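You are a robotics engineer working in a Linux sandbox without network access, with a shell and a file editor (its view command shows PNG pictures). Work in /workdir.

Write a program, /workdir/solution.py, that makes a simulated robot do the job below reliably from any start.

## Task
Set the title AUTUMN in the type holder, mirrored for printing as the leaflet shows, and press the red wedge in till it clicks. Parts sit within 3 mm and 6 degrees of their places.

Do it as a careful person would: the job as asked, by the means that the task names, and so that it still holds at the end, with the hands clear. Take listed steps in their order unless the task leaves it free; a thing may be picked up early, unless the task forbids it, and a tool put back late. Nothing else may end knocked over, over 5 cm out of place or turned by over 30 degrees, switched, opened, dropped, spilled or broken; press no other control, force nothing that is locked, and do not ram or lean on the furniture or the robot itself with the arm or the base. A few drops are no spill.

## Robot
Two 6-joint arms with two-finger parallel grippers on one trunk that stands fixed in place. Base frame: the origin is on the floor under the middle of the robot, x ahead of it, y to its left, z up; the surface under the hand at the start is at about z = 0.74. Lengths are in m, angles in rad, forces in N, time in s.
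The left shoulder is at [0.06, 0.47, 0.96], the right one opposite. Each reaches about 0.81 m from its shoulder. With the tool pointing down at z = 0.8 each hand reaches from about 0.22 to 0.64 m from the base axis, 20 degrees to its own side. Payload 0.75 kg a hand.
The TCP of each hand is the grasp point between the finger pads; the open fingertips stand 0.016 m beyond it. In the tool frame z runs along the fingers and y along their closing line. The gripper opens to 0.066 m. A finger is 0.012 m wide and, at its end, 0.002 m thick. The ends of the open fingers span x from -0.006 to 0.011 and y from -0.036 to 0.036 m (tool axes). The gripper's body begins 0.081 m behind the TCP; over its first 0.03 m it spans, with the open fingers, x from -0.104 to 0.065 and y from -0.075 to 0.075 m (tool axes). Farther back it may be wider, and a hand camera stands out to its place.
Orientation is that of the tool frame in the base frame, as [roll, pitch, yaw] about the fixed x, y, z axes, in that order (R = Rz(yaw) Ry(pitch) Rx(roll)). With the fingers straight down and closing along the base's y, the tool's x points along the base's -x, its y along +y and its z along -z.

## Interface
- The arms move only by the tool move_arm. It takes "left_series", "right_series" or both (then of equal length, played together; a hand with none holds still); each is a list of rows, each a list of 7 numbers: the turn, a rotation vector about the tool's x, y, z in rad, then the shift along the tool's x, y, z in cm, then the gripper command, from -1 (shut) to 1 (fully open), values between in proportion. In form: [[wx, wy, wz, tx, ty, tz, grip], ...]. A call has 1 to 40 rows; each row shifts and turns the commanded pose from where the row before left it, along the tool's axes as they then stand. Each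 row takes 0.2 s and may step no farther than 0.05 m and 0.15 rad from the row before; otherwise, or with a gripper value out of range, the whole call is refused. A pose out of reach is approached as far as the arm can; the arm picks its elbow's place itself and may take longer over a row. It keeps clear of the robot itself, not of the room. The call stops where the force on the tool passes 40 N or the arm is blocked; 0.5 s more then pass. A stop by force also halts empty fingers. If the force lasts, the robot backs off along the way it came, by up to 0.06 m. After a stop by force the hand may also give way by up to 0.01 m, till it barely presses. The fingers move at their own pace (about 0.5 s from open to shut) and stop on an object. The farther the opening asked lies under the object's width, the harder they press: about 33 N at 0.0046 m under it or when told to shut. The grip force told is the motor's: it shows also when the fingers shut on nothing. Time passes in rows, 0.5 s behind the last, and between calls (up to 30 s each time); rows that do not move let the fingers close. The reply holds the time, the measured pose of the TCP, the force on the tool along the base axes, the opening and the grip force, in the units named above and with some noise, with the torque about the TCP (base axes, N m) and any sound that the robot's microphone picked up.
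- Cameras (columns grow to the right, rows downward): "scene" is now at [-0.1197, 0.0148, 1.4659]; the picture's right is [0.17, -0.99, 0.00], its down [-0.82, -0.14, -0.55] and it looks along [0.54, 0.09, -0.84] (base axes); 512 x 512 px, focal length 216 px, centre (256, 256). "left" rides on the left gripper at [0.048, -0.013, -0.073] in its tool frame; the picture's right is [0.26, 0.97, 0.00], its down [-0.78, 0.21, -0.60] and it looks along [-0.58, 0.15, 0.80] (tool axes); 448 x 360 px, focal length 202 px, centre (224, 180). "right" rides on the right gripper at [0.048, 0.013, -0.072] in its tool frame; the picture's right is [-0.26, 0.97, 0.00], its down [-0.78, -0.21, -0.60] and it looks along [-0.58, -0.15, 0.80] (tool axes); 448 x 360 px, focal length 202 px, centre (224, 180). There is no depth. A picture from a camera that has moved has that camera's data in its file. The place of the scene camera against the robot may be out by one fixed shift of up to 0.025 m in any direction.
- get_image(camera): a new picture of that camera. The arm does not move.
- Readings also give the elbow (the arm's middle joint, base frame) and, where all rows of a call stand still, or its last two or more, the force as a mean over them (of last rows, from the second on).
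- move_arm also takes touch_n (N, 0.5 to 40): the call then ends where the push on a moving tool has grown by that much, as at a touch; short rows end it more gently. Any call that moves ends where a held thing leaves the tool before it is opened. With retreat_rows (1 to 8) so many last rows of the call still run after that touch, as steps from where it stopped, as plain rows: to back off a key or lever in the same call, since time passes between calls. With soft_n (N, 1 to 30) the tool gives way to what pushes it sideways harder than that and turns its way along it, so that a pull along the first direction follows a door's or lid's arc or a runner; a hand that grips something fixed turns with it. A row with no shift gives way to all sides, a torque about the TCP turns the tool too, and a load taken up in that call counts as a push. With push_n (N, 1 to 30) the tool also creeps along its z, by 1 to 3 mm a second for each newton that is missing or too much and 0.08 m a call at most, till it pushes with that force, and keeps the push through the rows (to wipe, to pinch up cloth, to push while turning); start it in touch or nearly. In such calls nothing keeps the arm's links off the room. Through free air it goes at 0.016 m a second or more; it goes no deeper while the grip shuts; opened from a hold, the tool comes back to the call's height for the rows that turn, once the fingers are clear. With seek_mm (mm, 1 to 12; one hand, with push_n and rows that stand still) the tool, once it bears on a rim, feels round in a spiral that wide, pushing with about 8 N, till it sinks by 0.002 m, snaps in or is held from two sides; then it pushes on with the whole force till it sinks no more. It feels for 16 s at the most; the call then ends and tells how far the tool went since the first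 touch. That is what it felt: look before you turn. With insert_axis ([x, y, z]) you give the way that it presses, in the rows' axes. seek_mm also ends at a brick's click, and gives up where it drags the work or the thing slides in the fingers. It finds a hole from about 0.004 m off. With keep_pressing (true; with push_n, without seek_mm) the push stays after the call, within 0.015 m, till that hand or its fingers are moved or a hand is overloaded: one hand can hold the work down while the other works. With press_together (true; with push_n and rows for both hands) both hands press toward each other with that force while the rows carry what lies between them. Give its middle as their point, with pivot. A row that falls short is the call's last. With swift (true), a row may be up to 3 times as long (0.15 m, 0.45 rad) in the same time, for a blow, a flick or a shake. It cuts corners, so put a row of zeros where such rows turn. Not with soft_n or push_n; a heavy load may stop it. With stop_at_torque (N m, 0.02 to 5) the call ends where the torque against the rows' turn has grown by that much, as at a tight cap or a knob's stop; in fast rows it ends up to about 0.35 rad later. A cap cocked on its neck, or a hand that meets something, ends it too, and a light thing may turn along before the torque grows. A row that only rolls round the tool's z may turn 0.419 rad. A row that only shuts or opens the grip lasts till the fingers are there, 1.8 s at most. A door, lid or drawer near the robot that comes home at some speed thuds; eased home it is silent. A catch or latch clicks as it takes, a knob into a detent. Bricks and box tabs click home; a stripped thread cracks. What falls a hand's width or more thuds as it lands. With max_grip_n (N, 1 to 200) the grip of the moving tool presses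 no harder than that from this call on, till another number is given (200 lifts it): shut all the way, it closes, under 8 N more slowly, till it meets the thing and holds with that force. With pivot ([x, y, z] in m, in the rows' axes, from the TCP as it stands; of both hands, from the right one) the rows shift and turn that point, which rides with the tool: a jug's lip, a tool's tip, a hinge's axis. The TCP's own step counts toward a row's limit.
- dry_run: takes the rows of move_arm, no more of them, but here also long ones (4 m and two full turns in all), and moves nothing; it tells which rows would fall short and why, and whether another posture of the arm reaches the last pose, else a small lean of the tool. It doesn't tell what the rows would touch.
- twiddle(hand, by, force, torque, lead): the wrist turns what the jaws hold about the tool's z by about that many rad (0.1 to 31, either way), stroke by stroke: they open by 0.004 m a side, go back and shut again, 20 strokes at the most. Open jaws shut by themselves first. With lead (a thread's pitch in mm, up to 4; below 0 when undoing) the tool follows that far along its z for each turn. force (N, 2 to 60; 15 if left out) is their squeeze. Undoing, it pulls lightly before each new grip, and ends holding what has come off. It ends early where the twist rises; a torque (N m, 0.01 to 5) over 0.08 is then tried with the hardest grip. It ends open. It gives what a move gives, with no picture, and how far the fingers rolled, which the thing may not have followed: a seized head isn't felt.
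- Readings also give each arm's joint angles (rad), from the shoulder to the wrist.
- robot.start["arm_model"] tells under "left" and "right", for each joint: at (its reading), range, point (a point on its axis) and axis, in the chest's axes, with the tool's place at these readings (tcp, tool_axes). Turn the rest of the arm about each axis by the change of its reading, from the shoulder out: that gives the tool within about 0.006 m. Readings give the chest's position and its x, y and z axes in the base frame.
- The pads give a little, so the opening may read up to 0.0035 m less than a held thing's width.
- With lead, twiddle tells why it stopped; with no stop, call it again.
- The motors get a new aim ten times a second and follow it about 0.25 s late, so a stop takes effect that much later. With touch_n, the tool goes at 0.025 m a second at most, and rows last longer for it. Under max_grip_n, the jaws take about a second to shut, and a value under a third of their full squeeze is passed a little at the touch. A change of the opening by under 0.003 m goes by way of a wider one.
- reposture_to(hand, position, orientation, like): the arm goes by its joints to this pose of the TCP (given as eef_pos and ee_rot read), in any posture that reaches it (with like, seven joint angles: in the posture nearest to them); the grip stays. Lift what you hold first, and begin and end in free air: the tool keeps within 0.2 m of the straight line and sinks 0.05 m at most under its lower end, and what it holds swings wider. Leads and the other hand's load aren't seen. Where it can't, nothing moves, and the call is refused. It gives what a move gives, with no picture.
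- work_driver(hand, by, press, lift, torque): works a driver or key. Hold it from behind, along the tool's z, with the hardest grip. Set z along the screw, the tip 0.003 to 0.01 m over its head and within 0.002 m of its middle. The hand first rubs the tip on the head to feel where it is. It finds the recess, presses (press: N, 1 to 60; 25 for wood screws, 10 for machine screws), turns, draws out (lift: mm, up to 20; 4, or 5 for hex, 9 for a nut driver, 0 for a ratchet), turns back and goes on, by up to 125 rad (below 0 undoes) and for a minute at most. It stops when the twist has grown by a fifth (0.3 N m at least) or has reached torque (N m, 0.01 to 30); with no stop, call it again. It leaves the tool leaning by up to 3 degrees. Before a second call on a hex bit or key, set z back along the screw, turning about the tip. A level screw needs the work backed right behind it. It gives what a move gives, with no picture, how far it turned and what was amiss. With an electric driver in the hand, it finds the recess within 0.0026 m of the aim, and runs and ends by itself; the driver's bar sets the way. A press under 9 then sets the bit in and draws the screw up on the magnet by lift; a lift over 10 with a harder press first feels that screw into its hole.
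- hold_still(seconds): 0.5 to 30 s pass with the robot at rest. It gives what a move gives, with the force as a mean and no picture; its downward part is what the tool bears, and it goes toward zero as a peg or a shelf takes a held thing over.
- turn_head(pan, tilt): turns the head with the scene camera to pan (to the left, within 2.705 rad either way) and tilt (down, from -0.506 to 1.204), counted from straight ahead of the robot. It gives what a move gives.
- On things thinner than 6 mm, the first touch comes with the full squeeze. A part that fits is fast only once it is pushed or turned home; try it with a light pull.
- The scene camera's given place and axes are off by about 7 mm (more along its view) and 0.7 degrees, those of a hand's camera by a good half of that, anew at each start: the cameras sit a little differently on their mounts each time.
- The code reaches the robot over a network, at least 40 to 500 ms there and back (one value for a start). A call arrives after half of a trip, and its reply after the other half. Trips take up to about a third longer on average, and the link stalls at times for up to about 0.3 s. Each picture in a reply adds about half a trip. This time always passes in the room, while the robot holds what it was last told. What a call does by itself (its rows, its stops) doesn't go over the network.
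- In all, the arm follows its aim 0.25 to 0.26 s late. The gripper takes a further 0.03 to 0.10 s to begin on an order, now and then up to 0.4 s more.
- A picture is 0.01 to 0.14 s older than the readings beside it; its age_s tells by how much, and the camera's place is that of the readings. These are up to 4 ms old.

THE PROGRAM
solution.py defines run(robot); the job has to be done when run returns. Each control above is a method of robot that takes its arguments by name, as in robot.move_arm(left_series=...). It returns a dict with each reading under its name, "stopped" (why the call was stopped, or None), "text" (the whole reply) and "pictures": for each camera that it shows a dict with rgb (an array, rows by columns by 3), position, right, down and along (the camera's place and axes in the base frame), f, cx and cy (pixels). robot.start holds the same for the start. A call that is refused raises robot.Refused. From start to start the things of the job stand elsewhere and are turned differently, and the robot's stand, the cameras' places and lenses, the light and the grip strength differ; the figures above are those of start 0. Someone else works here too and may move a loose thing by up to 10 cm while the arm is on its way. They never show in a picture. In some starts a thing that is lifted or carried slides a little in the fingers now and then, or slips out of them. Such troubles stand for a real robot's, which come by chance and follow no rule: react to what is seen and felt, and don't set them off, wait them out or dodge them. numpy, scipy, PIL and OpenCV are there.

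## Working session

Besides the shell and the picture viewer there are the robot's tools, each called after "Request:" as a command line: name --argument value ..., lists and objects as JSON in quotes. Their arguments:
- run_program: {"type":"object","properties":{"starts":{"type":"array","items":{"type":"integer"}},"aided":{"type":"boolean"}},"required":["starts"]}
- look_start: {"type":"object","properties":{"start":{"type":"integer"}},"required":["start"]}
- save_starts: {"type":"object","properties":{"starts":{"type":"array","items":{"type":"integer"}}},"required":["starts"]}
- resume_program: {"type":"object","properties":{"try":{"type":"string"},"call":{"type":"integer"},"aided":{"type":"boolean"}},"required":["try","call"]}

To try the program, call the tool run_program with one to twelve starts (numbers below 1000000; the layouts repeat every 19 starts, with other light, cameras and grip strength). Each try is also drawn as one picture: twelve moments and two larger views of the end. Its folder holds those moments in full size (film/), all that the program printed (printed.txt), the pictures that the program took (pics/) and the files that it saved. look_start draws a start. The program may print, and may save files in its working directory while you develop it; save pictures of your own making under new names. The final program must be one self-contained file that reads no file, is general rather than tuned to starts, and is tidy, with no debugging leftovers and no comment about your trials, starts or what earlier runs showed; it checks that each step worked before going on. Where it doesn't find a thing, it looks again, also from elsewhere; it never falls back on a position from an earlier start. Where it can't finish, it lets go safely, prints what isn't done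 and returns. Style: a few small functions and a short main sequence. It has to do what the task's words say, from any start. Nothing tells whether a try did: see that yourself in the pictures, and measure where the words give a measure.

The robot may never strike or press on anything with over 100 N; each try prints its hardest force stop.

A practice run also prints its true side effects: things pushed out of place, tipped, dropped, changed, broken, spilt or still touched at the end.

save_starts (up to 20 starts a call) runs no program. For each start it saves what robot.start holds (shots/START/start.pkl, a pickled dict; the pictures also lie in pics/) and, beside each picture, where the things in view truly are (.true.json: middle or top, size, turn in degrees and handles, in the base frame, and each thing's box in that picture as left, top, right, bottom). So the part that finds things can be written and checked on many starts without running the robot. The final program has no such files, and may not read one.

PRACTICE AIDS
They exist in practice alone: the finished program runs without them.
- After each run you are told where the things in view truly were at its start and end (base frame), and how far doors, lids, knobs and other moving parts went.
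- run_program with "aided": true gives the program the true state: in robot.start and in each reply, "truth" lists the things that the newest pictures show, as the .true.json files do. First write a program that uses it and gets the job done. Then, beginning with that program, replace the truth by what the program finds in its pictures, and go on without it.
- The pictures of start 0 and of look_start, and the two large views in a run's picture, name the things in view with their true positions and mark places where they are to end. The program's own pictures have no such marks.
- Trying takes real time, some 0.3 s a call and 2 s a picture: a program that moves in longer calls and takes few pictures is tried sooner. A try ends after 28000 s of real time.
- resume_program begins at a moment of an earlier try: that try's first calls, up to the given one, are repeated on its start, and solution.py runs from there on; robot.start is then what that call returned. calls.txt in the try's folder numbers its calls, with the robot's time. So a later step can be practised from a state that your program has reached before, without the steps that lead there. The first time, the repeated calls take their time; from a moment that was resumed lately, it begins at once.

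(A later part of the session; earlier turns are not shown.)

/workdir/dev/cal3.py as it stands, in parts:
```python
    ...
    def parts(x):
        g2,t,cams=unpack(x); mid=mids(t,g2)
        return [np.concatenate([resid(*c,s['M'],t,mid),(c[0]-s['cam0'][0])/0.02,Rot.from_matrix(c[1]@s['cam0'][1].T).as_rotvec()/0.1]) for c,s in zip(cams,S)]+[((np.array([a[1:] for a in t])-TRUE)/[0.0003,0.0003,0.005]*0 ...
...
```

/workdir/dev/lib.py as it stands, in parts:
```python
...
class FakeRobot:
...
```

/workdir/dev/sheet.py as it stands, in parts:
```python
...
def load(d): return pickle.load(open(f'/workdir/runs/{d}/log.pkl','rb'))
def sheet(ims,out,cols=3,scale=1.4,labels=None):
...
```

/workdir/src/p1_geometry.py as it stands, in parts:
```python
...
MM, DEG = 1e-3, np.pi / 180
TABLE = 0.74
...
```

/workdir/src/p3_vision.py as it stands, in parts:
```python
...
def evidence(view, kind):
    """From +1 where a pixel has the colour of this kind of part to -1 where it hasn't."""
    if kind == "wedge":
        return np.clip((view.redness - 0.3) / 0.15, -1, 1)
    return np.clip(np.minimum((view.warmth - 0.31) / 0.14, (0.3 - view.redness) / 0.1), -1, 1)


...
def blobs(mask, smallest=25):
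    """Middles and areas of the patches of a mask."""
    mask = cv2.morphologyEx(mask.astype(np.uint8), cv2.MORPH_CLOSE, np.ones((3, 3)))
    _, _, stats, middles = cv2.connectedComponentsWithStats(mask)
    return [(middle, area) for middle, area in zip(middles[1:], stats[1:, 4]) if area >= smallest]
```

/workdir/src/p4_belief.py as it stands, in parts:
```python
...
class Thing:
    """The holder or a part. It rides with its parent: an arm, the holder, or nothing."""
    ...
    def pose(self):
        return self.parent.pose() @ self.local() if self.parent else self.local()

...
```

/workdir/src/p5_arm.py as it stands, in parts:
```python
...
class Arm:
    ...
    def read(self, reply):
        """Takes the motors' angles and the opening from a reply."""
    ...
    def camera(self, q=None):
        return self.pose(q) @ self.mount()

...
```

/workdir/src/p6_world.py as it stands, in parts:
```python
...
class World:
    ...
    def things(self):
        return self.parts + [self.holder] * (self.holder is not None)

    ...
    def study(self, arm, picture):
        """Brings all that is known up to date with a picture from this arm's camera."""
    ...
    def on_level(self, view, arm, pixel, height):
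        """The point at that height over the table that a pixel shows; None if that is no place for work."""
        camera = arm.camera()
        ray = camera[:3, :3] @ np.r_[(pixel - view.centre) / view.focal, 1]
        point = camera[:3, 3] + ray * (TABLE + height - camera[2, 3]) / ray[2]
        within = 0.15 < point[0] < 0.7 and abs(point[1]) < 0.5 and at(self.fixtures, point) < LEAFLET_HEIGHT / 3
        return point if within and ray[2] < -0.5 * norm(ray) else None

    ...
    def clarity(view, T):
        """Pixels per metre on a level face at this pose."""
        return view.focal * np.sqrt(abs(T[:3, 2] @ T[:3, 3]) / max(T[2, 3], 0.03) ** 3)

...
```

```bash
cd /workdir; cat src/p7*.py src/p8*.py; cat dev/debug.py dev/lib.py dev/m1.py dev/build.sh dev/sheet.py
```

```text
# ---------------------------------------------------------------- free space

MAP_CORNER, MAP_SIZE = np.array([0.0, -0.7]), (1400, 800)    # cells of 1 mm; rows run along y
CLUTTER_HEIGHT, LEAFLET_SLOPE, LEAFLET_HEIGHT = 0.075, np.tan(26 * DEG), 0.28


def cells(points):
    """Column and row on the table's map."""
    return np.clip(np.round((points[..., :2] - MAP_CORNER) / MM).astype(np.int32), 0, np.array(MAP_SIZE[::-1]) - 1)


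def at(table_map, points):
    column, row = cells(np.asarray(points)).T
    return table_map[row, column]


def onto_table(view, camera, image):
    """An image laid onto the table's map; zero where the camera doesn't see the table."""
    to_camera = inv(camera) @ np.array([[MM, 0, MAP_CORNER[0]], [0, MM, MAP_CORNER[1]], [0, 0, TABLE], [0, 0, 1]])
    lens = np.array([[view.focal, 0, view.centre[0]], [0, view.focal, view.centre[1]], [0, 0, 1]])
    laid = cv2.warpPerspective(image.astype(np.float32), lens @ to_camera[:3], MAP_SIZE[::-1], flags=cv2.WARP_INVERSE_MAP | cv2.INTER_LINEAR)
    depth = to_camera[2, 0] * np.arange(MAP_SIZE[1]) + to_camera[2, 1] * np.arange(MAP_SIZE[0])[:, None] + to_camera[2, 2]
    return laid * ((depth > 0.03) & (depth < 0.5))


def find_leaflet(shots, holder):
    """The line behind the holder where the grey table turns to cream paper: its x at y = 0 and its slant."""
    lines, ys = grid(holder[0] + np.arange(30, 260, 2) * MM, np.arange(-0.1, 0.11, 0.02)), holder[1] + np.linspace(-0.14, 0.14, 29)
    merit = np.zeros(len(lines))
    for view, camera in shots:
        sides = []
        for offset in (-5 * MM, 5 * MM):
            xs = lines[:, :1] + lines[:, 1:] * (ys - holder[1]) + offset
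            pixels = view.project(apply(inv(camera), np.c_[xs.ravel(), np.tile(ys, len(lines)), np.full(xs.size, TABLE)]))
            sides.append((view.sample(view.warmth, pixels), view.sample(view.bare, pixels) > 0))
        rise = np.clip(sides[1][0] - sides[0][0], -0.06, 0.06) * sides[0][1] * sides[1][1]
        merit += rise.reshape(len(lines), -1).sum(1)
    x, slant = lines[merit.argmax()]
    return x - slant * holder[1], slant


def leaflet_heights(foot, slant):
    x, y = np.meshgrid(MAP_CORNER[0] + np.arange(MAP_SIZE[1]) * MM, MAP_CORNER[1] + np.arange(MAP_SIZE[0]) * MM)
    return np.clip((x - foot - slant * y + 5 * MM) / LEAFLET_SLOPE, 0, LEAFLET_HEIGHT).astype(np.float32)


def map_table(shots, things):
    """Where something unknown stands on the table, and where there is room to put a part down."""
    known, bare, roomy = np.zeros((3, *MAP_SIZE), np.uint8)
    for thing in things:
        draw_thing(known, thing, 1, 8)
    for view, camera in shots:
        laid = (onto_table(view, camera, view.bare) > 0.5).astype(np.uint8) | known
        bare |= laid
        roomy |= cv2.distanceTransform(laid, cv2.DIST_L2, 3) > 24
    table = cv2.fillConvexPoly(np.zeros_like(bare), cv2.convexHull(cv2.findNonZero(roomy)), 1)
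    clutter = cv2.morphologyEx(table & ~bare, cv2.MORPH_OPEN, np.ones((13, 13)))
    return cv2.dilate(clutter, np.ones((17, 17))), roomy


def draw_thing(table_map, thing, value, margin):
    hull = cv2.convexHull(cells(apply(thing.pose(), thing.shape.corners)))
    cv2.fillConvexPoly(table_map, hull, value)
    cv2.polylines(table_map, [hull], True, value, 2 * margin)


FINGER_SECTIONS = [(16, -3.5, 7.5, 3), (8, -6, 9, 6.5), (0, -9, 11, 10), (-12, -13, 13, 15), (-30, -19, 17, 25), (-55, -28, 24, 40)]
FINGER = np.vstack([grid(np.linspace(back, front, 4), (0, thick), [z]) for z, back, front, thick in FINGER_SECTIONS])
HAND_BODY = MM * np.vstack([grid((-30, 0, 30), np.linspace(-75, 75, 9), (-81, -111)),      # the fingers' rail
                            grid((45, 68), (-30, 0, 30), (-70, -111)),                     # the camera
                            grid([-104], (-24, 0, 24), (-92, -115)), grid([-65], (-24, 0, 24), [-81]),
                            grid((-40, 40), (-45, 45), (-150, -200, -240))])               # the wrist


def hand_points(opening, tips=True):
    """Points on the hand's outside, in the tool's frame."""
    finger = FINGER if tips else FINGER[FINGER[:, 2] < -20]
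    return np.vstack([HAND_BODY] + [finger_points(finger, opening, s) * MM for s in (-1, 1)])


def clearance(heights, T, points):
    """How high these points of the tool stay over whatever is under them."""
    points = apply(T, points)
    return (points[:, 2] - TABLE - at(heights, points)).min()


# ---------------------------------------------------------------- getting about and looking

def up(height):
    return pose((0, 0, height))


def pointing(position, turn, lean):
    """The tool pointing down, turned about the vertical and leaning toward its camera's side."""
    return pose(position) @ yaw(turn) @ pitch(np.pi + lean)


def travel(world, arm, target, opening=None):
    """Takes a hand to a pose by the lowest way that is clear, with the other hand parked."""
    other, world.active = world.active, arm
    if other not in (None, arm):
        world.active = other
        park(world, other)
        world.active = arm
    heights, points = world.heights(), hand_points(max(arm.opening, opening or 0))
    for thing in world.held(arm):
        points = np.vstack([points, apply(thing.local(), thing.shape.corners)])
    ways = []
    for rise in (0, 0.015, 0.03, 0.05, 0.08, 0.12, 0.17):
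        back = pose((-0.3 * max(rise - 0.03, 0), 0, rise))
        way = [arm.angles(back @ arm.pose()), arm.angles(back @ target)]
        room = min(clearance(heights, arm.pose(q), points) for q in np.linspace(*way, int(norm(way[1] - way[0]) / 0.03) + 2))
        if rise == 0 or min(arm.reserve(back @ arm.pose()), arm.reserve(back @ target)) > -0.02:
            ways.append((min(room, 0.012) - rise / 100, way[:2 * bool(rise)] + [arm.angles(target)]))
        if room > 0.012:
            break
    room, way = max(ways, key=lambda entry: entry[0])
    if opening:
        arm.grip = min(opening / 0.033 - 1, 1.0)
    arm.follow(way)
    arm.settle(target, 1.5 * MM, 2)


def park(world, arm):
    travel(world, arm, pointing((0.27, -0.36 * SIGN[arm.side], TABLE + 0.22), 0, 0))
    world.active = None


def look_at(world, point, distance=0.16, vary=0):
    """Takes a picture of a point from the handiest place; vary > 0 gives other places."""
    heights, choices = world.heights(), []
    for arm, turn, lean in itertools.product(world.arms, np.arange(0, 360, 30) * DEG, np.array([0, 15, 30]) * DEG):
        T = pointing((0, 0, 0), turn, lean)
        T[:3, 3] = np.r_[point[:2], TABLE] - apply(T @ arm.mount(), np.array([0, -0.36, 0.93]) * distance)
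        if arm.reserve(T) > 0.02 and clearance(heights, T, hand_points(0.066)) > 0.025:
            choices.append((norm(arm.angles(T) - arm.q) + 2 * (arm is not world.active) - lean, arm, T))
    if choices:
        _, arm, T = sorted(choices, key=lambda choice: choice[0])[4 * vary % len(choices)]
        travel(world, arm, T, 0.066)
        world.look(arm)


def overview(world, vary=0):
    """Looks over the table from well above it, with each hand in turn."""
    for arm in world.arms:
        s = SIGN[arm.side]
        for (x, y, high), turn, lean, opening in (((0.34, 0.2, 0.18), -50, 0, 0.066), ((0.36, 0.1, 0.22), 15, -20, 0.05),
                                                  ((0.37, 0.02, 0.19), 30, -15, 0.066), ((0.33, 0.05, 0.17), 110, 15, 0.04)):
            travel(world, arm, pointing((x - 0.02 * vary, -s * y, TABLE + high + 0.03 * vary), s * (turn - 12 * vary) * DEG, lean * DEG), opening)
            world.look(arm)


def search(world, found=lambda: False, near=(0.4, -0.3), vary=0):
    """Looks at one place of the table after another, till found() holds."""
    places = grid(np.arange(0.27, 0.58, 0.05), np.arange(-0.35, 0.33, 0.05))
    places = np.c_[places, np.full(len(places), TABLE)][at(world.fixtures, places) == 0]
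    around = grid((-0.022, 0.022), (-0.022, 0.022), [0.012])
    while len(places) and not found():
        place = places[norm(places[:, :2] - near, axis=1).argmin()]
        look_at(world, place, 0.19, vary)
        view, arm, q = world.shots[-1]
        to_camera = inv(arm.camera(q))
        covered = [view.sample(view.free, view.project(apply(to_camera, other + around))).all() and
                   world.clarity(view, to_camera @ pose(other)) > 750 or (other == place).all() for other in places]
        places, near = places[~np.array(covered)], near if found.__name__ != "<lambda>" else place[:2]


def survey(world):
    """Finds the holder, the leaflet behind it, the parts, and whatever else stands on the table."""
    for vary in range(3):
        overview(world, vary)
        if world.holder:
            break
    else:
        raise Setback("the holder isn't to be seen")
    shots = [(view, arm.camera(q)) for view, arm, q in world.shots]
    world.fixtures = leaflet_heights(*find_leaflet(shots, world.holder.pose()[:3, 3]))
    world.parts = [part for part in world.parts if at(world.fixtures, part.pose()[:3, 3]) == 0]
    search(world)
    clutter, world.roomy = map_table([(view, arm.camera(q)) for view, arm, q in world.shots], world.things())
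    world.fixtures = np.maximum(world.fixtures, clutter * np.float32(CLUTTER_HEIGHT))




# ======================================================== development only
import pickle, time, os, traceback
np.set_printoptions(suppress=True, linewidth=200, precision=3)
def draw(w,arm,view,rgb,s=2):
    o=cv2.resize(np.ascontiguousarray((255*(rgb/255.)**0.7).astype(np.uint8)),None,fx=s,fy=s,interpolation=cv2.INTER_CUBIC)
    c,_=cv2.findContours(cv2.resize(view.free,None,fx=s,fy=s,interpolation=0),cv2.RETR_LIST,cv2.CHAIN_APPROX_SIMPLE); cv2.drawContours(o,c,-1,(0,0,255),1)
    for t in w.things():
        T=inv(arm.camera())@t.pose()
        e,ol=visible_edges(view,t.shape,T,w.blockers(arm,t),t.parent is not arm)
        for p in view.project(apply(T,e[:,:2].mean(1))): cv2.circle(o,tuple(int(x) for x in ((p+.5)*s-.5)*16),16,(0,255,0) if t.seen else (255,0,255),-1,cv2.LINE_AA,4)
        if len(e):
            p=view.project(T[:3,3])*s; f=DBG['fits'].get(id(t))
            cv2.putText(o,t.kind+(' %.2f'%f.matched if f else ''),(int(np.clip(p[0],0,800))+20,int(np.clip(p[1],40,700))-20),0,0.6,(255,255,0),2)
    return o
DBG=dict(n=0,calls=0,fits={},truth=None,log=[])
def mmdeg(g): return '['+' '.join('%.1f'%x for x in g/spread(1,1))+']'
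def snapshot(w):
    keep=(w.robot,w.shots,w.fixtures,w.roomy); w.robot,w.shots,w.fixtures,w.roomy=None,[],None,None
    rs=[(a.robot,a.reply) for a in w.arms]
    for a in w.arms: a.robot=a.reply=None
    b=pickle.dumps(dict(x=w.belief.x,P=w.belief.P.astype(np.float64),
        arms=[{k:v for k,v in vars(a).items() if k not in('belief','robot','reply')} for a in w.arms],
        things=[dict({k:v for k,v in vars(t).items() if k not in('belief','parent','fit')},parent=t.parent and (t.parent.side if isinstance(t.parent,Arm) else 'holder')) for t in w.things()]))
    w.robot,w.shots,w.fixtures,w.roomy=keep
    for a,(r,y) in zip(w.arms,rs): a.robot,a.reply=r,y
    return b
_study=World.study
def study(w,arm,pic):
    n=DBG['n']; DBG['n']+=1; t0=time.time(); DBG['world']=w
    DBG['log'].append(dict(n=n,call=DBG['calls'],side=arm.side,before=snapshot(w),truth=DBG['truth'],png=cv2.imencode('.png',pic['rgb'])[1],f=pic['f'],cx=pic['cx'],cy=pic['cy']))
    before=arm.pose(); view=_study(w,arm,pic); DBG['fits']={id(t):t.fit for t in w.things() if hasattr(t,'fit')}
    print('  look',n,'call',DBG['calls'],arm.side[0],'%.1fs'%(time.time()-t0),' '.join('%s%s%.2f/%d'%(t.kind,'+' if t.seen else '-',t.fit.matched,t.fit.count) for t in w.things() if hasattr(t,'fit') and t.fit.count),'jump',mmdeg(gap(before,arm.pose())),
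        *['| held in holder '+mmdeg(gap(w.holder.pose(),t.pose())) for t in w.held(arm) if w.holder and norm(t.pose()[:2,3]-w.holder.pose()[:2,3])<0.09])
    for t in w.things():
        if hasattr(t,'fit'): del t.fit
    cv2.imwrite('v%03d.jpg'%n,draw(w,arm,view,pic['rgb'])[...,::-1],[cv2.IMWRITE_JPEG_QUALITY,88])
    return view
World.study=study
class Spy:
    def __init__(s,r): s.r=r; s.start=r.start; s.Refused=r.Refused
    def __getattr__(s,name):
        def f(**kw):
            out=getattr(s.r,name)(**kw); DBG['calls']+=1
            if out.get('truth'): DBG['truth']=out['truth']
            odd=[l for l in out.get('text','').split('\n') if any(k in l for k in('reach','sound','heard','click','thud'))]
            if out.get('stopped') or odd: print('  !! call',DBG['calls'],out.get('stopped'),odd)
            return out
        return f
_settle=Arm.settle
def settle(a,target,*k,**kw):
    c=DBG['calls']; e0=gap(target,a.pose()); r=_settle(a,target,*k,**kw)
    if VERBOSE: print('    settle',DBG['calls']-c,'from',mmdeg(e0),'to',mmdeg(gap(target,a.pose())),'F',a.reply[a.side+'_wrist_force'],'slack',((a.aim-a.q)*1e3).round().astype(int))
    return r
Arm.settle=settle
VERBOSE=True
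def traced(name):
    f=globals().get(name)
    if f is None: return
    def g(*a,**k):
        print('>',name,'call',DBG['calls'],*[x.kind if isinstance(x,Thing) else ('%s lean %d open %d'%(x.arm.side,np.degrees(np.arccos(-x.tool[2,2])),x.opening*1e3)) if type(x).__name__=='Grip' else x if isinstance(x,str) else x[:3,3] if getattr(x,'shape',None)==(4,4) else '' for x in a])
        try: return f(*a,**k)
        except Setback as e:
            print('  SETBACK in',name,':',e); raise
    globals()[name]=g
for _n in('survey','search','overview','pick','put_down','insert','press_wedge','recover','shift_holder','push_row','stand_up'): traced(_n)
def report(w):
    for t in w.things():
        T=t.pose(); print('  ',t.kind,T[:3,3],'yaw %.1f'%np.degrees(np.arctan2(T[1,0],T[0,0])),'clar %d'%t.clarity,'in holder '+mmdeg(gap(np.eye(4),t.local())) if t.parent and t.parent is w.holder else '')
    for a in w.arms:
        e=w.belief.x[a.cols]; print(a.side,'joints',(e[:6]/DEG).round(1),'base',mmdeg(e[6:12]),'tool',mmdeg(e[12:18]),'mount',mmdeg(w.belief.x[a.mount_cols]),'lead',(a.lead[1]*1e3).round(),(a.lead[-1]*1e3).round())
_run=run
def run(robot):
    t0=time.time()
    try: _run(Spy(robot))
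    except Exception: traceback.print_exc(); print('CRASH',traceback.format_exc())
    w=DBG.get('world')
    if w:
        report(w); m=np.dstack([np.clip(w.heights()*3000,0,255),w.roomy*60,np.clip(w.heights()*3000,0,255)]).astype(np.uint8)
        cv2.imwrite('map.png',np.ascontiguousarray(m[200:1200,150:750].transpose(1,0,2)[::-1,::-1]))
        pickle.dump(dict(log=DBG['log'],fixtures=w.fixtures.astype(np.float16),roomy=w.roomy.astype(np.uint8),end=snapshot(w)),open('log.pkl','wb'))
    print('done: calls',DBG['calls'],'looks',DBG['n'],'real %.0fs'%(time.time()-t0))
import sys,glob,pickle,time
sys.path.insert(0,'/workdir/dev')
from sheet import *
for f in sorted(glob.glob('/workdir/src/p*.py')): exec(compile(open(f).read(),f,'exec'))
np.set_printoptions(suppress=True,linewidth=200,precision=3)
class FakeRobot:
    def __init__(s,start): s.start=start
def draw(w,arm,view,rgb,s=2):
    o=cv2.resize(np.ascontiguousarray((255*(rgb/255.)**0.7).astype(np.uint8)),None,fx=s,fy=s,interpolation=cv2.INTER_CUBIC)
    c,_=cv2.findContours(cv2.resize(view.free,None,fx=s,fy=s,interpolation=0),cv2.RETR_LIST,cv2.CHAIN_APPROX_SIMPLE); cv2.drawContours(o,c,-1,(0,0,255),1)
    for t in w.things():
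        T=inv(arm.camera())@t.pose()
        e,ol=visible_edges(view,t.shape,T,w.blockers(arm,t),t.parent is not arm)
        for p in view.project(apply(T,e[:,:2].mean(1))): cv2.circle(o,tuple(int(x) for x in ((p+.5)*s-.5)*16),16,(0,255,0) if t.seen else (255,0,255),-1,cv2.LINE_AA,4)
        if len(e):
            p=view.project(T[:3,3])*s; f=getattr(t,'fit',None)
            cv2.putText(o,t.kind+(' %.2f'%f.matched if f else ''),(int(p[0])+20,int(p[1])-20),0,0.6,(255,255,0),2)
    return o
def report(w,truth):
    for t in w.things():
        T=t.pose(); nm='type holder' if t.kind=='holder' else 'locking wedge' if t.kind=='wedge' else f'letter-{t.kind.lower()} type block'
        c=[x for x in truth if x['name']==nm]
        if not c: print('  ',t.kind,T[:3,3],'not in truth'); continue
        c=min(c,key=lambda x:norm(T[:2,3]-x['centre'][:2])); a=(np.degrees(np.arctan2(T[1,0],T[0,0]))-c['yaw']+180)%360-180
        print('  ',t.kind,T[:3,3],'err mm',((T[:2,3]-c['centre'][:2])*1e3).round(1),'deg %.1f'%a,'clar %d'%t.clarity)
def run(robot):
    world = World(robot)
    survey(world)
#!/bin/bash
# build.sh [extra main] : development build; build.sh final : the final file
cd /workdir
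if [ "$1" = final ]; then cat src/p*.py > solution.py; else cat src/p*.py $1 dev/debug.py > solution.py; fi
python -m py_compile solution.py && wc -l solution.py
import pickle,sys,numpy as np,cv2
def load(d): return pickle.load(open(f'/workdir/runs/{d}/log.pkl','rb'))
def sheet(ims,out,cols=3,scale=1.4,labels=None):
    T=[]
    for i,im in enumerate(ims):
        t=cv2.resize(np.ascontiguousarray(im[:,:,::-1]),None,fx=scale,fy=scale,interpolation=cv2.INTER_CUBIC)
        if labels: cv2.putText(t,str(labels[i]),(4,16),0,0.55,(0,255,255),2)
        T.append(t)
    h=max(t.shape[0] for t in T);w=max(t.shape[1] for t in T)
    S=np.zeros((h*((len(T)+cols-1)//cols),w*cols,3),np.uint8)
    for i,t in enumerate(T): S[i//cols*h:i//cols*h+t.shape[0],i%cols*w:i%cols*w+t.shape[1]]=t
    cv2.imwrite('/workdir/pics/'+out,S)
if __name__=='__main__':
    L=[(t[4:],list(r['pictures'].values())[0]['rgb']) for t,r in load(sys.argv[1]) if t.startswith('img:')]
    if len(sys.argv)>4: L=[x for x in L if x[0] in sys.argv[4:]]
    sheet([x[1][::-1,::-1] for x in L],'a.png',int(sys.argv[2]),float(sys.argv[3]),[x[0] for x in L])
def shots(d):
    out=[];last=None
    for t,r in load(d):
        if 'left_eef_pos' in r: last=r
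        if t.startswith('img:'):
            (side,pic),=r['pictures'].items(); out.append(dict(tag=t[4:],side=side,pic=pic,read=last,truth=r.get('truth')))
    return out
```

View /workdir/start0/pics/000_scene.png

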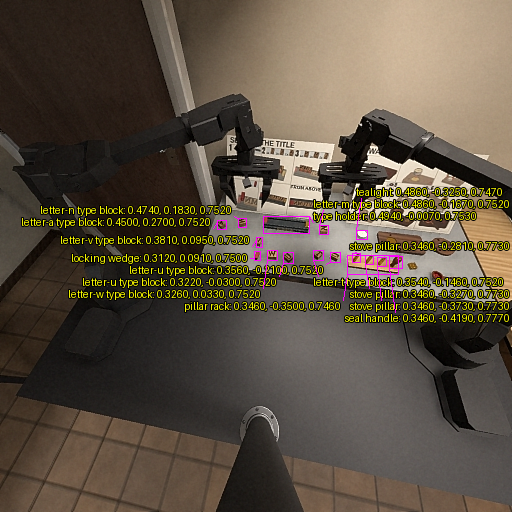

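```bash
cd /workdir; ls runs/009_start17 | head -60; ls runs/009_start17/film start0 start0/pics; cat runs/009_start17/printed.txt | cut -c1-220 | head -90; cat start0/pics/000_scene.json; ls shots; python -c "
import json;d=json.load(open('shots/17/pics/000_scene.true.json'));print(json.dumps(d)[:3500])"
```

```text
calls.txt
film
film.png
log.pkl
map.png
pics
printed.txt
solution.py
v000.jpg
v001.jpg
v002.jpg
v003.jpg
v004.jpg
v005.jpg
v006.jpg
v007.jpg
v008.jpg
v009.jpg
v010.jpg
v011.jpg
v012.jpg
v013.jpg
v014.jpg
v015.jpg
v016.jpg
v017.jpg
v018.jpg
v019.jpg
v020.jpg
v021.jpg
v022.jpg
v023.jpg
v024.jpg
runs/009_start17/film:
00_0s.png
01_11s.png
02_36s.png
03_50s.png
04_63s.png
05_77s.png
06_99s.png
07_115s.png
08_128s.png
09_147s.png
10_177s.png
11_192s.png

start0:
pics

start0/pics:
000_left.json
000_left.png
000_right.json
000_right.png
000_scene.json
000_scene.png
> survey call 0 
> overview call 0  
    settle 2 from [-1.5 0.4 0.2 0.3 0.2 -0.7] to [1.1 0.8 0.4 -0.3 -0.0 0.7] F [-5.4, 5.2, -1.8] slack [  2  11 -11   0   5  -1]
  look 0 call 4 l 0.3s  jump [-0.0 -0.0 0.0 0.0 0.0 0.0]
    settle 0 from [0.3 0.5 0.5 -0.0 0.1 -0.3] to [0.3 0.5 0.5 -0.0 0.1 -0.3] F [-4.2, 6.6, 0.5] slack [  3  10 -12  -7  -2  -5]
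  look 1 call 6 l 1.4s V+0.84/62 holder+0.91/175 jump [-1.0 1.2 -5.6 -0.9 0.3 1.4]
    settle 2 from [0.2 -1.7 0.8 0.0 -0.2 -0.1] to [-1.9 -0.7 -4.3 0.3 -0.2 -0.6] F [0.2, -0.3, -3.6] slack [ -1 -22  -2   0  -9   1]
  look 2 call 10 l 1.0s V+0.82/62 N+0.93/61 holder+0.82/209 jump [2.8 -3.3 3.9 -0.5 -0.3 -1.3]
    settle 2 from [1.2 1.5 3.0 0.3 0.5 0.1] to [-0.7 0.2 -0.5 -0.5 0.2 0.2] F [6.2, -12.5, -1.4] slack [ -3 -28  12   4  -6   3]
  look 3 call 14 l 0.8s V+0.85/26 N+0.97/74 holder+0.96/146 jump [1.2 0.4 1.0 -0.1 0.2 -0.5]
    settle 2 from [2.9 -0.1 -2.7 1.0 -0.9 -0.2] to [0.4 -1.0 0.5 -0.0 0.1 -0.0] F [-4.7, 1.6, -2.7] slack [ -5  12 -14  -9   9  -6]
    settle 2 from [-0.6 -1.2 -2.2 -0.4 0.1 0.7] to [-0.4 0.7 1.3 -0.0 -0.1 0.3] F [-5.2, -3.7, -1.2] slack [-4  9 -9 -3  6  0]
  look 4 call 21 r 0.7s M+0.90/86 jump [0.1 -0.2 -3.7 0.3 0.0 0.1]
    settle 2 from [1.2 1.3 0.5 -0.2 0.3 -0.5] to [-0.6 0.1 -0.3 0.2 -0.3 -0.0] F [6.4, 7.7, -1.3] slack [  2 -19  12  -2  -4   4]
  look 5 call 25 r 1.1s V+0.76/62 M+0.84/94 W+0.85/93 wedge+0.82/33 jump [3.8 5.4 -2.2 0.2 0.0 -2.2]
    settle 0 from [-0.2 0.0 0.2 -0.2 0.0 -0.0] to [-0.2 0.0 0.2 -0.2 0.0 -0.0] F [-6.4, -8.6, -0.7] slack [ 4  7 -8  1  7 -1]
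  look 6 call 27 r 0.8s V+0.77/62 N+0.81/86 M+0.85/52 W+0.93/80 wedge+0.79/34 holder+0.87/211 jump [-2.4 -3.4 3.9 -0.1 0.1 -0.4]
    settle 2 from [0.3 0.2 -1.4 -0.1 0.2 -0.0] to [-0.8 0.9 3.1 0.1 0.3 -0.4] F [6.6, 12.9, 0.0] slack [  2 -20   6   1  -3   2]
  look 7 call 31 r 1.3s V+0.79/48 N+0.70/86 M+0.92/86 W+0.90/81 U+0.85/74 holder+0.92/223 jump [-0.2 -0.7 0.8 0.2 0.0 0.1]
> search call 31 
    settle 2 from [-0.8 -1.0 -1.5 -0.6 -0.6 0.0] to [-0.1 0.2 1.1 -0.0 0.2 -0.2] F [6.4, 7.3, -4.1] slack [  0 -24  13 -10  -2   1]
  look 8 call 35 r 0.9s M+0.72/98 W+0.85/33 wedge+0.87/23 U-0.80/15 holder+0.73/63 jump [0.6 1.2 1.8 0.8 0.1 -0.9]
    settle 0 from [-0.4 1.1 -0.5 0.0 -0.2 0.2] to [-0.4 1.1 -0.5 0.0 -0.2 0.2] F [7.2, 6.4, -2.8] slack [ -2 -20   7 -11   3  -4]
  look 9 call 37 r 0.4s M+0.75/79 wedge+0.91/22 holder+0.75/52 jump [1.2 -0.2 -0.0 -0.2 0.3 0.1]
    settle 2 from [-1.8 1.1 0.4 -0.1 -0.3 0.0] to [1.0 -0.2 0.8 0.1 0.1 0.1] F [5.8, 6.1, -3.4] slack [  2 -23   9  -7   3   4]
  look 10 call 41 r 0.6s V-0.79/14 M+0.80/98 W+0.70/93 U+0.68/76 T+0.89/72 jump [1.4 0.8 -0.6 0.4 0.1 0.1]
    settle 1 from [-1.6 -1.2 -2.2 0.4 -0.4 -0.1] to [0.1 0.6 -0.8 -0.0 0.0 -0.1] F [4.5, 7.5, -2.7] slack [ -2 -22  12  -1   1   4]
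  look 11 call 44 r 1.0s V+0.73/62 M+0.81/81 W+0.83/93 wedge+0.88/34 T-1.00/9 holder+0.68/22 jump [0.2 0.4 -0.1 -0.2 -0.3 -0.2]
    settle 2 from [-0.0 -3.5 0.3 0.3 -0.1 0.1] to [0.7 1.0 0.4 -0.4 0.3 0.3] F [4.9, 10.3, -4.5] slack [  4 -28  20   2  -7   0]
  look 12 call 48 r 1.2s N+0.91/55 M+0.83/84 wedge-0.64/14 holder-0.67/12 jump [-0.7 0.5 0.2 -0.1 0.0 -0.1]
    settle 2 from [1.1 -0.4 -1.5 -0.1 -0.4 -0.3] to [-1.6 1.1 1.0 -0.2 -0.3 0.5] F [-4.9, -4.8, 0.3] slack [-5  3  1 -4  4 -1]
  look 13 call 52 r 1.2s M+0.66/98 W-0.94/17 wedge+0.81/16 jump [0.4 -0.4 0.4 0.3 0.1 0.1]
    settle 2 from [0.9 -1.3 1.5 -0.2 0.6 -0.1] to [-1.7 1.2 1.7 -0.2 -0.2 0.4] F [5.0, 3.9, -2.5] slack [  3 -30   6 -12  -7   5]
  look 14 call 56 r 0.5s U+0.96/25 T+0.82/72 holder-0.53/60 jump [0.0 -2.0 -0.4 0.4 -0.1 -0.2]
    settle 2 from [-1.2 -1.4 0.1 -0.3 0.1 -0.1] to [-2.2 1.5 3.5 -0.2 -0.0 -0.4] F [10.3, 12.3, -3.4] slack [ -3 -33  18  -9  -6   5]
  look 15 call 60 r 0.7s V+0.73/62 M+0.83/30 W+0.80/83 U+0.86/76 T+0.96/56 holder+0.79/113 jump [1.5 0.1 1.5 0.1 -0.4 0.0]
    settle 2 from [2.0 0.3 -1.2 -0.2 0.3 0.1] to [-0.1 -1.0 -0.2 0.3 -0.2 0.2] F [1.2, 0.4, 1.0] slack [ -3  -4  20 -12  -7   9]
  look 16 call 64 r 0.5s V+0.92/62 N+0.69/71 M+0.82/33 W+0.84/93 U+0.86/76 holder+0.88/182 jump [-0.8 -0.1 2.0 -0.1 -0.5 -0.1]
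    settle 1 from [-0.4 1.2 -2.4 -0.2 0.0 -0.4] to [-0.3 0.2 0.2 -0.2 0.1 -0.3] F [-7.3, -11.5, 0.6] slack [-3  2  2 -8 -7  8]
  look 17 call 67 r 1.5s V+0.88/50 N+0.71/86 W+0.83/30 holder+0.86/231 jump [-0.5 -0.5 -0.2 0.2 0.1 0.1]
    settle 1 from [1.6 -0.2 0.2 -0.0 0.5 -0.1] to [0.1 0.9 0.6 -0.2 0.2 -0.0] F [7.0, 14.9, -2.5] slack [ -3 -29  19   4  -6   6]
  look 18 call 70 r 1.4s V-1.00/19 N+0.88/86 U+0.95/75 A+0.98/65 holder+0.93/55 jump [0.6 -0.4 -0.8 0.0 -0.1 -0.1]
    settle 2 from [-0.8 2.6 2.4 -0.6 -0.4 0.7] to [-0.5 -1.0 0.0 0.3 0.0 -0.2] F [-3.2, -7.3, 1.5] slack [ 4  2  1 -4  1  5]
  look 19 call 74 r 0.8s V+0.90/30 N+0.99/74 U-1.00/10 A+0.90/77 jump [0.3 -0.8 -0.7 0.1 0.2 -0.1]
    settle 2 from [-0.8 -0.8 0.0 -0.3 0.2 -0.8] to [0.0 1.9 0.6 -0.2 0.0 0.2] F [2.9, 14.5, -2.6] slack [  2 -33  17   8 -10   2]
  look 20 call 78 r 0.8s N+0.83/86 jump [-0.2 -1.0 -0.2 0.1 -0.1 -0.0]
    settle 2 from [-0.5 0.7 4.0 -0.4 -0.1 0.2] to [-1.1 0.3 1.8 -0.2 -0.5 0.1] F [1.2, 11.1, -3.6] slack [  6 -65  70  -2 -42  13]
  look 21 call 82 r 0.6s N-0.82/17 jump [-0.0 0.0 0.0 0.0 0.0 0.0]
    settle 2 from [10.9 -4.2 5.2 -1.3 -1.9 -0.1] to [0.3 -0.5 -0.2 -0.2 0.0 0.0] F [-3.7, -2.5, -2.4] slack [  8   4  -7 -17   3  10]
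    settle 2 from [0.6 -0.3 -0.3 0.1 0.3 0.4] to [2.6 0.5 -0.9 0.6 0.4 -0.6] F [8.4, -0.2, -3.0] slack [  1 -15  -3 -19   3   8]
  look 22 call 90 l 0.6s  jump [0.0 0.0 0.0 -0.0 0.0 -0.0]
    settle 2 from [-0.9 1.5 1.3 -0.6 0.0 0.1] to [1.2 2.6 1.6 -0.3 0.3 -0.6] F [9.3, -0.3, -4.6] slack [ -4 -20   2  -9   1   1]
  look 23 call 94 l 0.6s  jump [0.0 0.0 0.0 -0.0 0.0 -0.0]
    settle 1 from [1.4 0.5 1.0 0.1 0.6 -0.1] to [-1.3 -0.1 0.6 -0.2 0.1 0.2] F [-9.3, -0.3, 1.1] slack [  1   2  -8 -18  -2   6]
  look 24 call 97 l 0.9s  jump [0.0 -0.0 0.0 -0.0 0.0 -0.0]
  !! call 98 stopped in row 4 (left hand): the arm was blocked (forearm on something outside); the commanded pose is now the measured one []
  SETBACK in search : the left arm was stopped: stopped in row 4 (left hand): the arm was blocked (forearm on something outside); the commanded pose is now the measured one
  SETBACK in survey : the left arm was stopped: stopped in row 4 (left hand): the arm was blocked (forearm on something outside); the commanded pose is now the measured one
Traceback (most recent call last):
  File "solution.py", line 977, in run
    try: _run(Spy(robot))
         ~~~~^^^^^^^^^^^^
  File "solution.py", line 901, in run
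    survey(world)
    ~~~~~~^^^^^^^
  File "solution.py", line 964, in g
    try: return f(*a,**k)
                ~^^^^^^^^
  File "solution.py", line 894, in survey
    search(world)
    ~~~~~~^^^^^^^
  File "solution.py", line 964, in g
    try: return f(*a,**k)
                ~^^^^^^^^
  File "solution.py", line 875, in search
    look_at(world, place, 0.19, vary)
    ~~~~~~~^^^^^^^^^^^^^^^^^^^^^^^^^^
  File "solution.py", line 854, in look_at
    travel(world, arm, T, 0.066)
    ~~~~~~^^^^^^^^^^^^^^^^^^^^^^
  File "solution.py", line 835, in travel
    arm.follow(way)
    ~~~~~~~~~~^^^^^
  File "solution.py", line 512, in follow
    self.send(aims, pace)
    ~~~~~~~~~^^^^^^^^^^^^
  File "solution.py", line 501, in send
    raise Setback(f"the {self.side} arm was stopped: {self.reply['stopped'] or 'out of reach'}")
<run_path>.Setback: the left arm was stopped: stopped in row 4 (left hand): the arm was blocked (forearm on something outside); the commanded pose is now the measured one
CRASH Traceback (most recent call last):
{"position": [-0.1197, 0.0148, 1.4659], "right": [0.1675, -0.9859, 0.0], "down": [-0.8236, -0.1399, -0.5496], "along": [0.5418, 0.092, -0.8354], "f": 215.6, "cx": 256.0, "cy": 256.0, "age_s": 0.036}0
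1
10
101
107
11
12
120
126
13
14
15
16
17
18
2
20
25
3
31
39
4
44
5
50
58
6
63
69
7
77
8
82
88
9
{"time_s": 0.0, "things": [{"name": "type holder", "centre": [0.539, -0.045, 0.753], "size": [0.194, 0.06, 0.027], "yaw": -94.0, "tilt": 0, "foot_top_z": [0.74, 0.767], "box": [231, 269, 270, 282]}, {"name": "letter-a type block", "centre": [0.452, 0.051, 0.752], "size": [0.025, 0.03, 0.023], "yaw": -21.0, "tilt": 0, "foot_top_z": [0.74, 0.763], "box": [228, 287, 236, 295]}, {"name": "letter-u type block", "centre": [0.447, -0.057, 0.752], "size": [0.023, 0.03, 0.023], "yaw": -85.0, "tilt": 0, "foot_top_z": [0.74, 0.763], "box": [252, 286, 258, 294]}, {"name": "letter-t type block", "centre": [0.553, -0.239, 0.752], "size": [0.021, 0.03, 0.023], "yaw": 165.0, "tilt": 0, "foot_top_z": [0.74, 0.763]}, {"name": "letter-u type block", "centre": [0.513, 0.151, 0.752], "size": [0.023, 0.03, 0.023], "yaw": -163.0, "tilt": 0, "foot_top_z": [0.74, 0.763], "box": [207, 279, 214, 287]}, {"name": "letter-m type block", "centre": [0.377, -0.125, 0.752], "size": [0.031, 0.03, 0.023], "yaw": -133.0, "tilt": 0, "foot_top_z": [0.74, 0.763], "box": [267, 296, 277, 306]}, {"name": "letter-n type block", "centre": [0.36, 0.065, 0.752], "size": [0.027, 0.03, 0.023], "yaw": 128.0, "tilt": 0, "foot_top_z": [0.74, 0.763], "box": [224, 304, 234, 314]}, {"name": "locking wedge", "centre": [0.489, -0.18, 0.75], "size": [0.014, 0.029, 0.02], "yaw": -127.0, "tilt": 0, "foot_top_z": [0.74, 0.759]}, {"name": "letter-w type block", "centre": [0.376, -0.067, 0.752], "size": [0.035, 0.03, 0.023], "yaw": -86.0, "tilt": 0, "foot_top_z": [0.74, 0.763], "box": [255, 298, 264, 307]}, {"name": "letter-v type block", "centre": [0.431, -0.005, 0.752], "size": [0.019, 0.03, 0.023], "yaw": -95.0, "tilt": 0, "foot_top_z":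 [0.74, 0.763], "box": [242, 290, 246, 298]}, {"name": "door lever", "centre": [0.656, 0.411, 1.021], "handles": [[0.578, 0.442, 1.022]], "moves": "turns", "axis": [-1.0, 0.0, 0.0], "pivot": [0.636, 0.372, 1.02], "now": -0.0, "shut_open": [0.0, 40.0]}, {"name": "stove pillar", "centre": [0.396, -0.381, 0.773], "size": [0.012, 0.012, 0.056], "yaw": -90.0, "tilt": 0, "foot_top_z": [0.745, 0.801]}]}
```

```bash
cd /workdir; cat > dev/rep.py <<'EOF'
# replay of new-format logs
exec(open('/workdir/dev/lib.py').read())
import json
def loadlog(run): return pickle.load(open(f'/workdir/runs/{run}/log.pkl','rb'))
START={'left_eef_pos':[0.27,0.1,1.07],'left_ee_rot':[3.129,0,3.138],'left_grip_width':0.066,'right_eef_pos':[0.27,-0.1,1.07],'right_ee_rot':[3.129,0,3.138],'right_grip_width':0.066}
def restore(b,L=None):
    s=pickle.loads(b); w=World(FakeRobot(START)); w.belief.x,w.belief.P=s['x'].copy(),s['P'].copy()
    for a,d in zip(w.arms,s['arms']): vars(a).update(d)
    ts=[]
    for d in s['things']:
        t=Thing.__new__(Thing); vars(t).update(d); t.belief=w.belief; ts.append(t)
        if t.kind=='holder': w.holder=t
        else: w.parts.append(t)
    for t in ts:
        t.parent={None:None,'holder':w.holder,'left':w.arms[0],'right':w.arms[1]}[t.parent]
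    if L is not None and L.get('fixtures') is not None: w.fixtures=L['fixtures'].astype(np.float32); w.roomy=L['roomy']
    return w
def pic(e): return dict(rgb=cv2.imdecode(e['png'],1),f=e['f'],cx=e['cx'],cy=e['cy'])
def armof(w,e): return w.arms[e['side']=='right']
EOF
cat > dev/t6.py <<'EOF'
exec(open('/workdir/dev/rep.py').read())
L=loadlog(sys.argv[1]); ims=[]
for n in map(int,sys.argv[2:]):
    e=L['log'][n]; w=restore(e['before']); a=armof(w,e); p=pic(e)
    _rp=World.read_part
    v=w.study(a,p)
    ev=evidence(v,'A')
    ims+= [cv2.resize(p['rgb'],None,fx=2,fy=2,interpolation=cv2.INTER_CUBIC), cv2.resize(np.dstack([(ev+1)*127,np.clip(v.warmth*400,0,255),v.free*100]).astype(np.uint8),None,fx=2,fy=2,interpolation=0)]
    print(n,[t.kind for t in w.things()])
    for m,ar in blobs((ev>0)*v.free):
        pt=w.on_level(v,a,m,0.015)
        if pt is not None:
            pt[2]=TABLE; print('   blob',m.round(),ar,pt,'size %d'%(ar/(MM*w.clarity(v,inv(a.camera())@pose(pt)))**2))
        else: print('   blob',m.round(),ar,'no level')
sheet(ims,'a.png',2,1)
EOF
python dev/t6.py 009_start17 1 2 3
```

```text
1 ['V', 'holder']
   blob [39. 14.] 917 [ 0.358 -0.115  0.74 ] size 1009
   blob [90. 15.] 1010 [ 0.36  -0.057  0.74 ] size 1080
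   blob [196.   4.] 32 [0.351 0.062 0.74 ] size 28
   blob [211.  13.] 314 [0.359 0.077 0.74 ] size 299
   blob [389. 113.] 24120 [0.479 0.331 0.74 ] size 60480
   blob [156.  68.] 462 [ 0.417 -0.001  0.74 ] size 832
   blob [122.  77.] 528 [ 0.428 -0.052  0.74 ] size 1091
   blob [200.  87.] 465 [0.442 0.054 0.74 ] size 1011
   blob [145. 113.] 107 [ 0.489 -0.042  0.74 ] size 355
   blob [ 47. 123.] 219 [ 0.515 -0.229  0.74 ] size 958
   blob [262. 125.] 315 [0.507 0.149 0.74 ] size 1082
   blob [ 96. 125.] 106 [ 0.515 -0.14   0.74 ] size 447
   blob [213. 178.] 66 [0.666 0.056 0.74 ] size 626
   blob [141. 245.] 88 no level
   blob [172. 244.] 43 no level
   blob [139. 275.] 39 no level
2 ['V', 'N', 'holder']
   blob [287.  17.] 933 [0.358 0.067 0.74 ] size 664
   blob [430. 120.] 4609 [0.502 0.24  0.74 ] size 8244
   blob [165.  56.] 733 [ 0.364 -0.059  0.74 ] size 843
   blob [117.  66.] 708 [ 0.362 -0.118  0.74 ] size 946
   blob [226.  96.] 428 [ 0.422 -0.004  0.74 ] size 719
   blob [273. 106.] 564 [0.445 0.05  0.74 ] size 1007
   blob [191. 112.] 450 [ 0.435 -0.055  0.74 ] size 961
   blob [  2. 119.] 26 [ 0.392 -0.343  0.74 ] size 77
   blob [347. 134.] 516 [0.508 0.147 0.74 ] size 1211
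   blob [213. 145.] 112 [ 0.495 -0.042  0.74 ] size 365
   blob [164. 166.] 131 [ 0.53  -0.143  0.74 ] size 652
   blob [147. 213.] 262 no level
   blob [204. 218.] 456 no level
   blob [207. 283.] 460 no level
   blob [252. 283.] 58 no level
   blob [149. 284.] 232 no level
   blob [116. 313.] 40 no level
   blob [134. 314.] 57 no level
   blob [151. 316.] 55 no level
   blob [180. 318.] 57 no level
   blob [200. 320.] 57 no level
   blob [221. 321.] 54 no level
3 ['V', 'N', 'holder']
   blob [370.  16.] 1040 [0.505 0.147 0.74 ] size 1074
   blob [29. 42.] 59 [0.167 0.15  0.74 ] size 49
   blob [77. 76.] 84 [0.2   0.118 0.74 ] size 85
   blob [225. 104.] 115 [0.348 0.077 0.74 ] size 154
   blob [238. 111.] 160 [0.363 0.068 0.74 ] size 226
   blob [306. 118.] 555 [0.444 0.052 0.74 ] size 873
   blob [226. 121.] 38 [0.348 0.058 0.74 ] size 55
   blob [290. 160.] 186 [0.426 0.001 0.74 ] size 361
   blob [339. 174.] 98 [ 0.495 -0.025  0.74 ] size 218
   blob [244. 205.] 284 [ 0.363 -0.055  0.74 ] size 674
   blob [175. 231.] 439 [ 0.264 -0.083  0.74 ] size 1113
   blob [445. 235.] 97 no level
   blob [246. 240.] 359 [ 0.363 -0.115  0.74 ] size 1066
   blob [172. 309.] 7045 [ 0.229 -0.24   0.74 ] size 30388
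   blob [258. 344.] 491 no level
```

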